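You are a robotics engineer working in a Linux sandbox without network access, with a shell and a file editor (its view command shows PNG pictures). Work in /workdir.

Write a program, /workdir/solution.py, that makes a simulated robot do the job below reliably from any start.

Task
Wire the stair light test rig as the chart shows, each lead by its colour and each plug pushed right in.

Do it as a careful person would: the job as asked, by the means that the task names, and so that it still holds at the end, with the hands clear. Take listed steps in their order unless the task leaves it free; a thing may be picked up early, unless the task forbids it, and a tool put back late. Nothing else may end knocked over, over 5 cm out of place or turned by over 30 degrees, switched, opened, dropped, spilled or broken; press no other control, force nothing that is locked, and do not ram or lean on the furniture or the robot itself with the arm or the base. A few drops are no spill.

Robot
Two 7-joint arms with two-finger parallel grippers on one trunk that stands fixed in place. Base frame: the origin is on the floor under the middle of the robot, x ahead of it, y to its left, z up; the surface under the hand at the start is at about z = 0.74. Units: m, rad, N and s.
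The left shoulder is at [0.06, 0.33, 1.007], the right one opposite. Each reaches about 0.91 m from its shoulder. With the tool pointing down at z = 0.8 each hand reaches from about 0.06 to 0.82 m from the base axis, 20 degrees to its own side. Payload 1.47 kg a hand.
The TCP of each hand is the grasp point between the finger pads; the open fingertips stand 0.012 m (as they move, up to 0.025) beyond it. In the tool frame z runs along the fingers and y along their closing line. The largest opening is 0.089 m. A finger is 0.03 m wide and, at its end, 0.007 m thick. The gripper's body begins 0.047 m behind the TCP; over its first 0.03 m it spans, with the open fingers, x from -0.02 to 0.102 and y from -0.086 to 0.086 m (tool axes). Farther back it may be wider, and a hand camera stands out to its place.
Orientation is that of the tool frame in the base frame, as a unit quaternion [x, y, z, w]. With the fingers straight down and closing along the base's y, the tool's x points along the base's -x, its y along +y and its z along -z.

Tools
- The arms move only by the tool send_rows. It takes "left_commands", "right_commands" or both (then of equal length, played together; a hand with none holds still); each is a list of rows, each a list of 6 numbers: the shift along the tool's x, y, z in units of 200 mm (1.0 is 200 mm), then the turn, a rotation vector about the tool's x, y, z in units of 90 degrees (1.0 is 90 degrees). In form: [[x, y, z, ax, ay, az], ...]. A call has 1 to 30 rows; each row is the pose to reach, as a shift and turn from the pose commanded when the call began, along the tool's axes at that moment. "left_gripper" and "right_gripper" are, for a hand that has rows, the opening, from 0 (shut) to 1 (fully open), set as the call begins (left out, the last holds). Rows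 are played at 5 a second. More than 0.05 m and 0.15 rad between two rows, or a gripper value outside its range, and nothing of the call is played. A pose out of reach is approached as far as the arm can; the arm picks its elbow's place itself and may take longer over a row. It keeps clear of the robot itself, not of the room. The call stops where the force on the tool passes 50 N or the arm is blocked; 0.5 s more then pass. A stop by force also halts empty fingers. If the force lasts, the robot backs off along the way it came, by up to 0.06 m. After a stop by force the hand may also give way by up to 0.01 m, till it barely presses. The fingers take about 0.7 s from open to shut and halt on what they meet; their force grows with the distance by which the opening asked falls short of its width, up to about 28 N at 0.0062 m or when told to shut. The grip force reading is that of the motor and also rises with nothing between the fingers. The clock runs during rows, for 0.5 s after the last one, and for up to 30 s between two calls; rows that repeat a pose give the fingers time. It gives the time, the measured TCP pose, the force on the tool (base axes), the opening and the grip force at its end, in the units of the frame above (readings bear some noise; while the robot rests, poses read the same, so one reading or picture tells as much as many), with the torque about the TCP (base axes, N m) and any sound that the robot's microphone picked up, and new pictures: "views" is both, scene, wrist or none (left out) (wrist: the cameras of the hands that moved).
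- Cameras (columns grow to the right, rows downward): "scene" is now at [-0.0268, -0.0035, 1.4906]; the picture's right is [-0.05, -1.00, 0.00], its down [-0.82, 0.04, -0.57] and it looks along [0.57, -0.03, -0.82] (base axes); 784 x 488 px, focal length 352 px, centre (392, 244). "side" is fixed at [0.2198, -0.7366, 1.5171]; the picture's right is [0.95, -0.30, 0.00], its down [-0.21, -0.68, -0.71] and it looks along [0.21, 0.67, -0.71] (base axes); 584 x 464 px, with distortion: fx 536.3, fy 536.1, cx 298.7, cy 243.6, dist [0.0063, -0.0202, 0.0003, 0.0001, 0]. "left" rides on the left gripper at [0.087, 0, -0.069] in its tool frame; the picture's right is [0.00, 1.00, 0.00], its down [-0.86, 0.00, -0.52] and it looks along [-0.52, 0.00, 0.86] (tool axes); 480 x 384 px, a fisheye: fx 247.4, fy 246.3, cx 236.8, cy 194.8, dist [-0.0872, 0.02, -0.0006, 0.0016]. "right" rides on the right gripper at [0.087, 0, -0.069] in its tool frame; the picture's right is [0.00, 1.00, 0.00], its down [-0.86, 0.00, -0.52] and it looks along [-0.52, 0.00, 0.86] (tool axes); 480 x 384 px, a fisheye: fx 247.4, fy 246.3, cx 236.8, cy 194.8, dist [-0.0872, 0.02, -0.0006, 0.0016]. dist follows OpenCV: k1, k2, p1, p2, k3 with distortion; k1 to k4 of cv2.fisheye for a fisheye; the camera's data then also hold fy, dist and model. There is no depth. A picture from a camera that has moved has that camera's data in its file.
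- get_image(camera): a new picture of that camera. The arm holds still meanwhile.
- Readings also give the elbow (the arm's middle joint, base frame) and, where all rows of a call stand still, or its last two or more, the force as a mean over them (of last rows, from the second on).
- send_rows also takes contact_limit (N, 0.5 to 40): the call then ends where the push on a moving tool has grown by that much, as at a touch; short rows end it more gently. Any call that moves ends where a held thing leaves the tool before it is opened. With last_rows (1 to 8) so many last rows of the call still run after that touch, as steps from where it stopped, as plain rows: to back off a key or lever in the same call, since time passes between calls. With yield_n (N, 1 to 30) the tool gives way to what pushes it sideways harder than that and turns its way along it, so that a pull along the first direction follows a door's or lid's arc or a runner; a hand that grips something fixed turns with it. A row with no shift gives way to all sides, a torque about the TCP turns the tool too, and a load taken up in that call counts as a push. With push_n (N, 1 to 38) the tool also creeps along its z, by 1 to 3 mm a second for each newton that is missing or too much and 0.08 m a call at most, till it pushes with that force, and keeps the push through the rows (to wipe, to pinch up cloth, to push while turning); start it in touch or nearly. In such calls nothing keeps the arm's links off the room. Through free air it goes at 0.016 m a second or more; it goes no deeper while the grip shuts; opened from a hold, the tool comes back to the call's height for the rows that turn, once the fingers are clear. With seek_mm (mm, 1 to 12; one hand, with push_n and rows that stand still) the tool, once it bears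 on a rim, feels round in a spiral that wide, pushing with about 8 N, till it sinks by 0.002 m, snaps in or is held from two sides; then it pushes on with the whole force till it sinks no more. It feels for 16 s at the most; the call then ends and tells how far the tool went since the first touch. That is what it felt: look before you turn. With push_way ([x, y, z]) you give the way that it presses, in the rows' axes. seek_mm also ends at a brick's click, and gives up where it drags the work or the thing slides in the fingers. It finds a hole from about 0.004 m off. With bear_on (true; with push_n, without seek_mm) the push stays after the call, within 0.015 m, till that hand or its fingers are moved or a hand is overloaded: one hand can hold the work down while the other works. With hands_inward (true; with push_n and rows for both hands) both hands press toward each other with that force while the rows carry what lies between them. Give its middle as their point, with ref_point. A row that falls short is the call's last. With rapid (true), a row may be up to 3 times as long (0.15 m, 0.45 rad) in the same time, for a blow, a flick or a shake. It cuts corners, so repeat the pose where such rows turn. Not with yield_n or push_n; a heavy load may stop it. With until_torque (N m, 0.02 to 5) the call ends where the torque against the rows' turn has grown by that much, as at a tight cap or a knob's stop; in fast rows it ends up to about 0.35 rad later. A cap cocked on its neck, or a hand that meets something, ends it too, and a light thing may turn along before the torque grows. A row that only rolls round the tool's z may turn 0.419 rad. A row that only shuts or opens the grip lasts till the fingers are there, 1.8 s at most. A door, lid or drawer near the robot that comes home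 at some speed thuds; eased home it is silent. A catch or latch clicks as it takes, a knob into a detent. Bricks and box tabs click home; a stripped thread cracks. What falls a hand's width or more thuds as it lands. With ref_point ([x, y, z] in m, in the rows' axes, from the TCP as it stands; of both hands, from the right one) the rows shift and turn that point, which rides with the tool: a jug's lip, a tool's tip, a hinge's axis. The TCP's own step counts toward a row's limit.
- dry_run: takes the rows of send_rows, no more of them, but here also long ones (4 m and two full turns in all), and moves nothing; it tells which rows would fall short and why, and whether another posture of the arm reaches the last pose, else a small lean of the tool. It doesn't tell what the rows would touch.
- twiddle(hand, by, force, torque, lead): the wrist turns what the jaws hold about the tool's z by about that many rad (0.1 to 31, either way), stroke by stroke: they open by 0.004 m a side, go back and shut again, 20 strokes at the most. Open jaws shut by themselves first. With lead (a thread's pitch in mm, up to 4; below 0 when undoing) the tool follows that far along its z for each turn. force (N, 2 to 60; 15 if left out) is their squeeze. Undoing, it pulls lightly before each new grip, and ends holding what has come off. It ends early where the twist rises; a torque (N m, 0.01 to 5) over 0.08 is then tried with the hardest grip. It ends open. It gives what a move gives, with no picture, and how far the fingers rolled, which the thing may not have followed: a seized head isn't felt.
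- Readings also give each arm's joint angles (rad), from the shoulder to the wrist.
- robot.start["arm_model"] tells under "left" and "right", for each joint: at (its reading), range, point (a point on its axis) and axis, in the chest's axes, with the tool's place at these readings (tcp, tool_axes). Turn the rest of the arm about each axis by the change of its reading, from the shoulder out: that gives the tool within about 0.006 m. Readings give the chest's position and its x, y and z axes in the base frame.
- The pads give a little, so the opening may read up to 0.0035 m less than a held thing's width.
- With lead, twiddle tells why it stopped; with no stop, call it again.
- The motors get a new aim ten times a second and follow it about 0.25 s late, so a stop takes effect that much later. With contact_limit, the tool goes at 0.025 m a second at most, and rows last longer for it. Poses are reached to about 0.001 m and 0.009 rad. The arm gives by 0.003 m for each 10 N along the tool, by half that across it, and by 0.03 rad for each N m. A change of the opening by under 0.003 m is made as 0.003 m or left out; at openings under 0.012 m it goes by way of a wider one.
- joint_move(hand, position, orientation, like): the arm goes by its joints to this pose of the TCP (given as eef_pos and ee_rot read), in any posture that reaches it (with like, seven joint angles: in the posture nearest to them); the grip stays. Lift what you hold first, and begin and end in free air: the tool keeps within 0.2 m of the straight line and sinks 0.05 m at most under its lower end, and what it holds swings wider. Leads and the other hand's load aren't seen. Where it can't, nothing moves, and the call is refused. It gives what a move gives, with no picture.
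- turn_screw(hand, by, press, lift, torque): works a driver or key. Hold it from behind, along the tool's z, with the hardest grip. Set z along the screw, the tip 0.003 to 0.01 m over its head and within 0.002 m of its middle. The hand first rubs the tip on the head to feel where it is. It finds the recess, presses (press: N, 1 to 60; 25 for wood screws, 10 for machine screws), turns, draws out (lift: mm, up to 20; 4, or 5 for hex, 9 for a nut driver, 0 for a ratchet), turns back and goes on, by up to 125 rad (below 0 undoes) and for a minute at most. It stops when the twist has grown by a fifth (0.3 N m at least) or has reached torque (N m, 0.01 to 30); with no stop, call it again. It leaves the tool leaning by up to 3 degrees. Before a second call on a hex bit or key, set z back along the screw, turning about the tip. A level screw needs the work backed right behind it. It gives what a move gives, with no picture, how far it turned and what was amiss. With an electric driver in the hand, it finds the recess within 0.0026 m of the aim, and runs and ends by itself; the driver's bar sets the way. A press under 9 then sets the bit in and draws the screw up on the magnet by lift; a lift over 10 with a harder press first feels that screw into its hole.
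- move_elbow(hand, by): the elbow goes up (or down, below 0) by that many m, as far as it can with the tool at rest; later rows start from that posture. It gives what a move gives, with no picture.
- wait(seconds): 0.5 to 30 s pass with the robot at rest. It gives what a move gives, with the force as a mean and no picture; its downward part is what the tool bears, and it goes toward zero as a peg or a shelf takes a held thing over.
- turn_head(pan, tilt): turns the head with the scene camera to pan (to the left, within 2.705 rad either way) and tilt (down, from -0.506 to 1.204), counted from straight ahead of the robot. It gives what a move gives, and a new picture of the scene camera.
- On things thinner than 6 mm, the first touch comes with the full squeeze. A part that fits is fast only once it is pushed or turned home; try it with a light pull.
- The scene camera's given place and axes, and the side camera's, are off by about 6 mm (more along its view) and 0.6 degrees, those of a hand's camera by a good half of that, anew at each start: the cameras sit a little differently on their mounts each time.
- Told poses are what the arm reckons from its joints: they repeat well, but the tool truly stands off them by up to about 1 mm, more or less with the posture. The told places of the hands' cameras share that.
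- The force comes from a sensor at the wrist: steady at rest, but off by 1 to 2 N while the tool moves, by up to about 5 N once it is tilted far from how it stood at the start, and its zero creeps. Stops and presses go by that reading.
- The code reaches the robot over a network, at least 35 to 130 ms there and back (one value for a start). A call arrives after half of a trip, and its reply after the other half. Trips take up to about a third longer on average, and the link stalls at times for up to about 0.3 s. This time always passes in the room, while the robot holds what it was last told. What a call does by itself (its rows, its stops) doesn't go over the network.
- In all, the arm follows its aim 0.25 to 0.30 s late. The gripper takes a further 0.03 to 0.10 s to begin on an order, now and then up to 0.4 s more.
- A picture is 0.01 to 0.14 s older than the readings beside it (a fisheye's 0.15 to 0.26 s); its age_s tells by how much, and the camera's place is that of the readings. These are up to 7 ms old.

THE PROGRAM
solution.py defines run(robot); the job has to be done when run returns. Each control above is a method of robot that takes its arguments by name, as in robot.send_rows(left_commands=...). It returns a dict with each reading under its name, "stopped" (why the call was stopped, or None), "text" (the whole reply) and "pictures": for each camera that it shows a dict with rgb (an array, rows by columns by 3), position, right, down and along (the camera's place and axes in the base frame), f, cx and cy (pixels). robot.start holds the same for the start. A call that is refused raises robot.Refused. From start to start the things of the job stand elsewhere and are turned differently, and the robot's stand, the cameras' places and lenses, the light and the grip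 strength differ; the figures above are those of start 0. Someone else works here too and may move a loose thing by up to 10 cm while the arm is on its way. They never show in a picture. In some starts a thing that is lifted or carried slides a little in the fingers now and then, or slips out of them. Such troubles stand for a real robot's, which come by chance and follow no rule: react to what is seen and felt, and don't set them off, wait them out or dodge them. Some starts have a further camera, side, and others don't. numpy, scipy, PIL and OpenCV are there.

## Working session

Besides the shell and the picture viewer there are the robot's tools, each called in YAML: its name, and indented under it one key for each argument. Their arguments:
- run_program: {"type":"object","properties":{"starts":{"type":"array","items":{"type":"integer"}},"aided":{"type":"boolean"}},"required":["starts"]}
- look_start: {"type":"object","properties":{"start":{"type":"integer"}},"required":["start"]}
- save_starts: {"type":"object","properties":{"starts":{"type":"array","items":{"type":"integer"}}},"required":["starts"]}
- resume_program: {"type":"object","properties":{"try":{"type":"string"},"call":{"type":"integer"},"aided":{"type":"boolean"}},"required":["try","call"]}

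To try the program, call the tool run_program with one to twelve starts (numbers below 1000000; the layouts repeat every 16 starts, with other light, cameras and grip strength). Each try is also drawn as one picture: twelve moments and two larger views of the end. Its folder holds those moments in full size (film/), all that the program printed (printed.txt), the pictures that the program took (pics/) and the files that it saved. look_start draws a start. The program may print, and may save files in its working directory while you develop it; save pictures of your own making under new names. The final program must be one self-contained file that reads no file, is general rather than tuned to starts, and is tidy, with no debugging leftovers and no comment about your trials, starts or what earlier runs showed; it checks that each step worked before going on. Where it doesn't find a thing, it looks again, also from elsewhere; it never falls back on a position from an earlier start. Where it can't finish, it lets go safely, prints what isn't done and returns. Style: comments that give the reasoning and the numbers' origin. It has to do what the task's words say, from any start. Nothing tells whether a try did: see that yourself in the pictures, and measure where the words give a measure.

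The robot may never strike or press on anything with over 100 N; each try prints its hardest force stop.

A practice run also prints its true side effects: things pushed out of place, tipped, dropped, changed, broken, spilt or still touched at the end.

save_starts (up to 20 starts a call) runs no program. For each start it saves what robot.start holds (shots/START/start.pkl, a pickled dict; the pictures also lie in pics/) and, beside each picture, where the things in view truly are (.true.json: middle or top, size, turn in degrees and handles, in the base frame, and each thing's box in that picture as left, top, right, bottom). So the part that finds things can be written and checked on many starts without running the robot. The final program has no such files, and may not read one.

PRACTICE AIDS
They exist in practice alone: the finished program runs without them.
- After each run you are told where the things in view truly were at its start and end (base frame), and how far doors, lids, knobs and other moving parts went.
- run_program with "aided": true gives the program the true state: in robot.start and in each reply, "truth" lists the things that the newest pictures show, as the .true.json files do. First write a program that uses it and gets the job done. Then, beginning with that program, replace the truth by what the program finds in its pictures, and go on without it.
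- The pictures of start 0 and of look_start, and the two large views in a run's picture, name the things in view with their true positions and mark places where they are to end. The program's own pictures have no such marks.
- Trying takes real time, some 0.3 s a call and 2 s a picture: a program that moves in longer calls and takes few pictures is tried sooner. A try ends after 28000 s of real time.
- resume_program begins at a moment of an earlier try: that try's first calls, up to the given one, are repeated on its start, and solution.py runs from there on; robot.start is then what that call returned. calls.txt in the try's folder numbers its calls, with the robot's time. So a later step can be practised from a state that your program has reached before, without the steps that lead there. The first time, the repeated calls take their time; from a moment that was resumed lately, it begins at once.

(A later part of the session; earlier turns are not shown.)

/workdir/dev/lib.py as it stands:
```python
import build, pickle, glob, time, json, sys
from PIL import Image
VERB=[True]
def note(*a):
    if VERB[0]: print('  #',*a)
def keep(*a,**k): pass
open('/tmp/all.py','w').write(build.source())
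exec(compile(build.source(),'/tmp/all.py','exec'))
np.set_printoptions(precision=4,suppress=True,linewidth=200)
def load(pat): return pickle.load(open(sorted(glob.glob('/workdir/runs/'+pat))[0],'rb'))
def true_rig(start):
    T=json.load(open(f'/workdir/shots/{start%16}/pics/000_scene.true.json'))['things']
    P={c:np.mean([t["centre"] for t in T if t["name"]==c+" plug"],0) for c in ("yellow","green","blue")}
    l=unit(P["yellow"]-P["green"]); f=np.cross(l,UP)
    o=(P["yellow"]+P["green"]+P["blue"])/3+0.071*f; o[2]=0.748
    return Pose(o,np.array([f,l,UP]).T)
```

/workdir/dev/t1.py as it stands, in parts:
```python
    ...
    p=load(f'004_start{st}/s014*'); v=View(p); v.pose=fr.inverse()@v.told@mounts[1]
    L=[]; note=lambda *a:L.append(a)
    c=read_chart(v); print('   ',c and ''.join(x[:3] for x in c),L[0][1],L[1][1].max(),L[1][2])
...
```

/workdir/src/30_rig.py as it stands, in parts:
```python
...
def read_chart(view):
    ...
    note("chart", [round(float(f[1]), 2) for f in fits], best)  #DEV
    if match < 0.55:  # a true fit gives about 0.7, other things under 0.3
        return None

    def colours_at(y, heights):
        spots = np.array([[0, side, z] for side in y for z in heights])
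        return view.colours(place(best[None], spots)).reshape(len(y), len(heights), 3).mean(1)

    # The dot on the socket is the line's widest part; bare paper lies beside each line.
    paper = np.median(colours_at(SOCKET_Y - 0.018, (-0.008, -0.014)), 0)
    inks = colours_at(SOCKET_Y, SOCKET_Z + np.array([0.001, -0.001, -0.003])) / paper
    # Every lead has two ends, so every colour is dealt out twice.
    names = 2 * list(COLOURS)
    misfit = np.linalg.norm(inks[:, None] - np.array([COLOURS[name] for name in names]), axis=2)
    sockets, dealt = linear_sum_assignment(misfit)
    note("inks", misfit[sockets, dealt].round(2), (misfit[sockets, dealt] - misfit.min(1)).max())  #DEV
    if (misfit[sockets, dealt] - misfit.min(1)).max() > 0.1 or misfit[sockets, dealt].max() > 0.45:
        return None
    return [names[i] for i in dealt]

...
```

```bash
cd /workdir && cat dev/base.py dev/e3.py dev/mont.py
```

```text
import numpy as np, cv2, pickle, time
from scipy.spatial.transform import Rotation as Rot

UP = np.array([0.0, 0.0, 1.0])

def unit(v):
    v = np.asarray(v, float)
    return v / np.linalg.norm(v, axis=-1, keepdims=True)

class View:
    def __init__(self, pic):
        self.rgb = np.asarray(pic["rgb"])
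        self.pos = np.array(pic["position"], float)
        axes = np.array([pic["right"], pic["down"], pic["along"]], float).T
        self.R = Rot.from_matrix(axes).as_matrix()
        self.f = np.array([pic["f"], pic.get("fy", pic["f"])], float)
        self.c = np.array([pic["cx"], pic["cy"]], float)
        self.model = pic.get("model")
        self.k = np.array(pic["dist"], float) if self.model else None
    def project(self, P):
        q = (np.asarray(P, float) - self.pos) @ self.R
        if self.model == "fisheye":
            r = np.hypot(q[..., 0], q[..., 1]) + 1e-12
            t = np.arctan2(r, q[..., 2]); t2 = t * t; k = self.k
            xy = q[..., :2] * (t * (1 + t2 * (k[0] + t2 * (k[1] + t2 * (k[2] + t2 * k[3])))) / r)[..., None]
        else:
            xy = q[..., :2] / q[..., 2:]
            if self.model:
                r2 = (xy ** 2).sum(-1, keepdims=True)
                xy = xy * (1 + self.k[0] * r2 + self.k[1] * r2 * r2)
        return xy * self.f + self.c
    def rays(self, uv):
        xy = (np.asarray(uv, float) - self.c) / self.f
        if self.model == "fisheye":
            d = np.hypot(xy[..., 0], xy[..., 1]) + 1e-12; t = d.copy(); k = self.k
            for _ in range(12):
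                t2 = t * t
                t = d / (1 + t2 * (k[0] + t2 * (k[1] + t2 * (k[2] + t2 * k[3]))))
            q = np.concatenate([xy * (np.sin(t) / d)[..., None], np.cos(t)[..., None]], -1)
        else:
            q = unit(np.concatenate([xy, np.ones(xy.shape[:-1] + (1,))], -1))
        return q @ self.R.T
    def on_plane(self, uv, point, normal=UP):
        d = self.rays(uv)
        return self.pos + d * (((np.asarray(point) - self.pos) @ normal) / (d @ normal))[..., None]

def triangulate(views, uvs):
    A = np.zeros((3, 3)); b = np.zeros(3)
    for v, uv in zip(views, uvs):
        d = v.rays(np.array(uv, float)); M = np.eye(3) - np.outer(d, d)
        A += M; b += M @ v.pos
    return np.linalg.solve(A, b)

DOWN = np.diag([-1.0, 1.0, -1.0])
def attitude(yaw=0.0, lean=0.0, roll=0.0):
    """fingers down, leaned so that they point forward by lean, then turned by yaw"""
    return (Rot.from_euler("z", yaw) * Rot.from_euler("x", roll) * Rot.from_euler("y", -lean)).as_matrix() @ DOWN

class Bot:
    def __init__(self, robot):
        self.r = robot; self.s = robot.start; self.n = 0; self.log = []
        self.cmd = {h: self.pose(h) for h in ("left", "right")}
    def pose(self, h):
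        return np.array(self.s[h + "_eef_pos"]), Rot.from_quat(self.s[h + "_ee_rot"]).as_matrix()
    def rows(self, h, path, step, n=None):
        p0, R0 = self.cmd[h]; out = []; p, R = p0, R0
        for q, S in path:
            q = np.asarray(q, float)
            w = Rot.from_matrix(R.T @ S).as_rotvec()
            m = n or max(1, int(np.ceil(max(np.linalg.norm(q - p) / step, np.linalg.norm(w) / 0.14))))
            for i in range(1, m + 1):
                a = i / m
                Ri = R @ Rot.from_rotvec(w * a).as_matrix()
                out.append(list(R0.T @ (p + (q - p) * a - p0) / 0.2) + list(Rot.from_matrix(R0.T @ Ri).as_rotvec() / (np.pi / 2)))
            p, R = q, S
        return [[float(x) for x in r] for r in out]
    def go(self, paths, step=0.045, grip=None, hold=0, **kw):
        rows = {h: self.rows(h, p, step) for h, p in paths.items()}
        n = max(len(r) for r in rows.values()) + hold
        for h, r in rows.items():
            kw[h + "_commands"] = r + [r[-1]] * (n - len(r))
            if grip and h in grip: kw[h + "_gripper"] = grip[h]
        t = time.time()
        self.s = self.r.send_rows(**kw)
        for h in paths:
            tgt = (np.asarray(paths[h][-1][0], float), paths[h][-1][1])
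            p, R = self.pose(h)
            print(f"t={self.s['time']:.1f} wall={time.time()-t:.1f} {h} n={n} pos={p.round(4)} err={((p-tgt[0])*1000).round(1)} rot={Rot.from_matrix(tgt[1].T@R).as_rotvec().round(4)} F={self.s[h+'_force']} w={self.s[h+'_width']} g={self.s[h+'_grip_force']} q={self.s[h+'_joint angles']} stop={self.s['stopped']}")
            self.cmd[h] = (p, R) if (self.s["stopped"] or 'push_n' in kw) else tgt
        return self.s
    def snap(self, cam, tag=""):
        t = time.time()
        s = self.r.get_image(camera=cam)
        self.n += 1
        d = dict(s["pictures"][cam]); d["state"] = {k: v for k, v in self.s.items() if k != "pictures"}; d["truth"] = s.get("truth")
        pickle.dump(d, open(f"s{self.n:03d}_{cam}_{tag}.pkl", "wb"))
        print("snap", self.n, cam, tag, f"wall={time.time()-t:.1f}", [k for k in s])
        return View(d)

def true_rig(robot):
    T = robot.start["truth"]
    P = {c: np.mean([t["centre"] for t in T if t["name"] == c + " plug"], 0) for c in ("yellow", "green", "blue")}
    left = unit(P["yellow"] - P["green"]); fwd = np.cross(left, UP)
    o = (P["yellow"] + P["green"] + P["blue"]) / 3 + 0.071 * fwd; o[2] = 0.748
    return o, fwd, left, np.arctan2(fwd[1], fwd[0])

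def run(robot):
    b = Bot(robot)
    o, fwd, left, yaw = true_rig(robot)
    S = {"left": 1, "right": -1}
    def at(v, u, h): return o - v * fwd + u * left + h * UP
    b.go({h: [([0.40, s * 0.45, 1.03], attitude(0, 0.26))] for h, s in S.items()}, grip={"left": 1, "right": 1})
    b.snap("scene", "clear")
    for v, u, hh, y, l, r in [(0.12, 0.20, 0.20, 0, 0.05, 0), (0.11, 0.26, 0.13, -0.6, 0.3, 0), (0.10, 0.17, 0.11, 0.5, 0.15, 0), (0.08, 0.15, 0.11, 0, 0.5, -0.4), (0.08, 0.194, 0.10, 0, 0.26, 0)]:
        b.go({h: [(at(v, s * u, hh), attitude(yaw + s * y, l, s * r))] for h, s in S.items()}, hold=1, grip={h: 0.33 if u == 0.194 else 1 for h in S})
        for h in S: b.snap(h, "cal")
    b.go({h: [(at(0.08, s * 0.13, 0.10), attitude(yaw, 0.26))] for h, s in S.items()}, hold=1)
    for h in S: b.snap(h, "hov")
    b.go({"left": [(at(0.12, 0.3, 0.2), attitude(yaw, 0.26))], "right": [(at(0.08, -0.13, 0.2), attitude(yaw, 0.26)), (at(-0.06, 0, 0.36), attitude(yaw, 0.7))]}, hold=1, grip={"right": 1})
    b.snap("right", "chart")
    print(robot.dry_run(left_commands=b.rows("left", [([0.7, -0.3, 0.9], attitude(0, 0.26))], 1, n=3)))
    print(robot.dry_run(left_commands=b.rows("left", [(b.cmd["left"][0], attitude(-2, 0.26))], 1, n=3)))
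    print(robot.dry_run(left_commands=b.rows("left", [(b.cmd["left"][0], attitude(0.5, 0.26))], 1, n=3)))
import sys, pickle, os
from PIL import Image, ImageDraw
def load(f):
    if f.endswith('pkl'): im=Image.fromarray(pickle.load(open(f,'rb'))['rgb'])
    else: im=Image.open(f).convert('RGB')
    return im.rotate(180) if im.size==(480,384) else im
out,cols,w=sys.argv[1],int(sys.argv[2]),int(sys.argv[3]); fs=sys.argv[4:]
ims=[load(f) for f in fs]; h=max(int(w*i.size[1]/i.size[0]) for i in ims)
M=Image.new('RGB',(cols*w,h*((len(fs)+cols-1)//cols)))
for k,(f,i) in enumerate(zip(fs,ims)):
    i=i.resize((w,int(w*i.size[1]/i.size[0])),Image.BICUBIC); ImageDraw.Draw(i).text((2,2),os.path.basename(f)[:-4],fill=(255,255,0))
    M.paste(i,((k%cols)*w,(k//cols)*h))
M.save('/workdir/v/'+out+'.png')
```

```bash
cd /workdir/dev && sed -i 's/L=\[\]; note=lambda/L=[]; import lib; lib.note=lambda/' t1.py && python3 t1.py
```

```text
1 [ 0.1 -1.2 -0.9  0.5] 0.43
    redyelwhiredbluyelwhigreorablublagreorabla [0.74] 0.3 0.017426828773628333
2 [ 0.2 -0.8 -0.2  1.8] 0.42
    redyelwhiredbluyelwhigreorablublagreorabla [0.7] 0.31 0.06300450914108122
3 [-0.3 -1.  -0.7 -1.7] 0.4
    redyelwhiredbluyelwhigreorablublagreorabla [0.68] 0.35 0.058724998747090806
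4 [-0.3  0.6 -0.4 -2.5] 0.39
    redyelwhiredbluyelwhigreorablublagreorabla [0.72] 0.23 0.0
5 [-0.6  0.2 -1.  -5.6] 0.39
    redyelwhiredbluyelwhigreorablublagreorabla [0.72] 0.29 0.0198525872147865
6 [-0.4  0.4 -1.7 -0.1] 0.39
    redyelwhiredbluyelwhigreorablublagreorabla [0.71] 0.4 0.05566670160478393
7 [ 0.2  0.8 -0.2 -5.3] 0.41
    redyelwhiredbluyelwhigreorablublagreorabla [0.68] 0.36 0.05257893291102961
8 [-0.3  0.2 -0.6  1. ] 0.41
    redyelwhiredbluyelwhigreorablublagreorabla [0.71] 0.32 0.0
11 [-0.   0.4 -1.  -2.2] 0.41
    redyelwhiredbluyelwhigreorablublagreorabla [0.17, 0.75] 0.33 0.07242342459485657
12 [ 0.1 -0.7 -0.2 -1.3] 0.41
    redyelwhiredbluyelwhigreorablublagreorabla [0.71] 0.35 0.0
13 [-0.1 -0.9 -0.7 -0.7] 0.4
    redyelwhiredbluyelwhigreorablublagreorabla [0.72] 0.39 0.0
15 [ 0.2 -0.7 -0.3 -0. ] 0.43
    None [0.7] 0.48 0.033606608203923194
```

View /workdir/v/a.png

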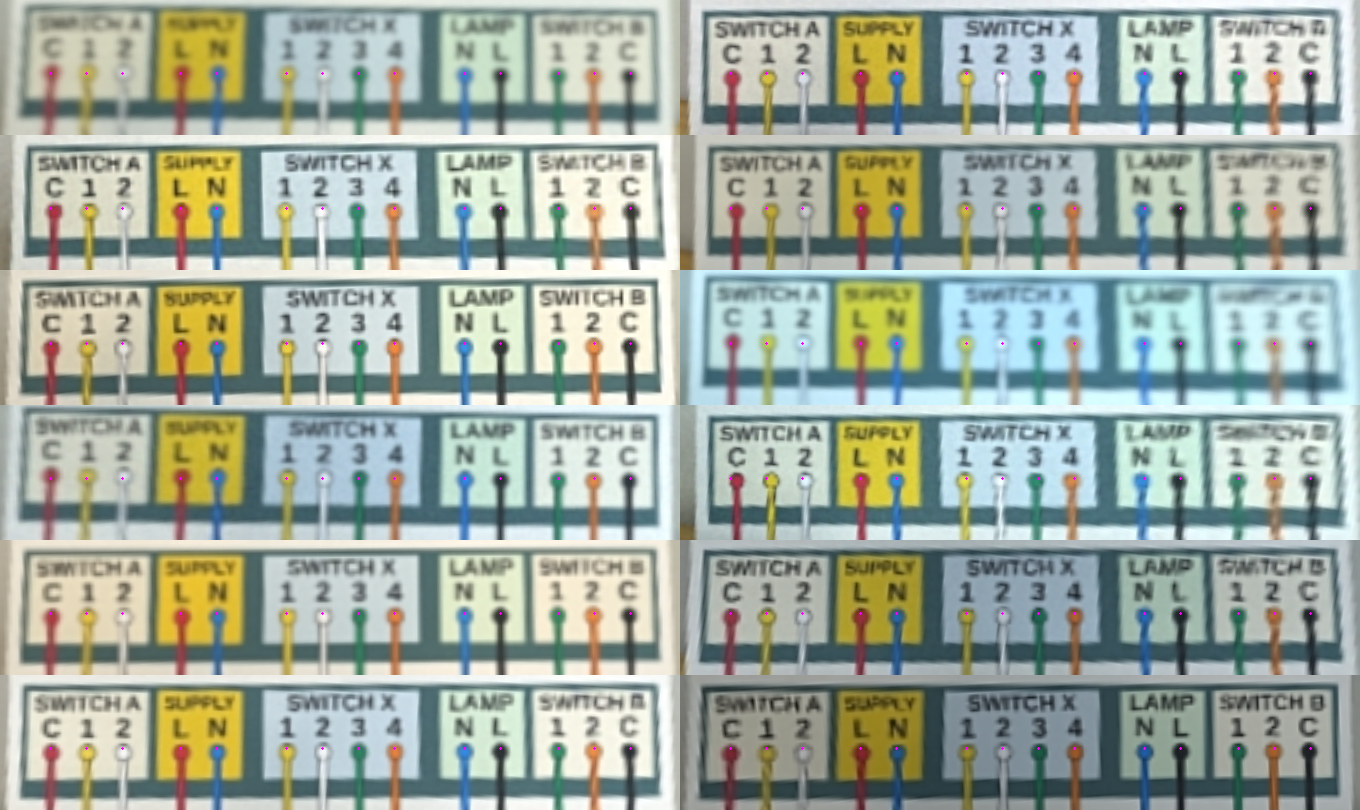

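```bash
cd /workdir && python3 - <<'E'
import re
s=open('src/30_rig.py').read()
old=s[s.index("    # The dot on the socket is the line's widest part"):s.index("    # Every lead has two ends")]
new='''    # The dot on the socket is the line's widest part; the panel beside it tells the light.
    panels = [colour for first, last, colour in PANELS for _ in range(first, last + 1)]
    white = 220 * np.median(colours_at(SOCKET_Y - 0.016, [SOCKET_Z]) / panels, 0)
    inks = colours_at(SOCKET_Y, SOCKET_Z + np.array([0.001, -0.001, -0.003])) / white
'''
open('src/30_rig.py','w').write(s.replace(old,new))
E
cd dev && python3 t1.py | grep -v '^[0-9]' && python3 mont.py a 3 480 ../runs/004_start{1,8,15}/s010* ../runs/004_start{1,8,15}/s013* ../runs/003_start0/s00[3-5]*; ls ../runs/003_start0/*.pkl
```

```text
    redyelwhiredbluyelwhigreorablublagreorabla [0.74] 0.25 0.0
    redyelwhiredbluyelwhigreorablublagreorabla [0.7] 0.3 0.0
    redyelwhiredbluyelwhigreorablublagreorabla [0.68] 0.27 0.0
    redyelwhiredbluyelwhigreorablublagreorabla [0.72] 0.22 0.0
    redyelwhiredbluyelwhigreorablublagreorabla [0.72] 0.25 0.0
    redyelwhiredbluyelwhigreorablublagreorabla [0.71] 0.24 0.0
    redyelwhiredbluyelwhigreorablublagreorabla [0.68] 0.27 0.0
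    redyelwhiredbluyelwhigreorablublagreorabla [0.71] 0.29 0.0
    redyelwhiredbluyelwhigreorablublagreorabla [0.17, 0.75] 0.26 0.0035953327461036855
    redyelwhiredbluyelwhigreorablublagreorabla [0.71] 0.33 0.019643900424195226
    redyelwhiredbluyelwhigreorablublagreorabla [0.72] 0.19 0.0
    redyelwhiredbluyelwhigreorablublagreorabla [0.7] 0.3 0.025533572778278946
../runs/003_start0/s001_left_open.pkl
../runs/003_start0/s002_left_shut.pkl
../runs/003_start0/s003_left_lift.pkl
../runs/003_start0/s004_left_front.pkl
../runs/003_start0/s005_right_front.pkl
../runs/003_start0/s006_left_in.pkl
../runs/003_start0/s007_right_in.pkl
../runs/003_start0/s008_left_done.pkl
../runs/003_start0/s009_right_done.pkl
```

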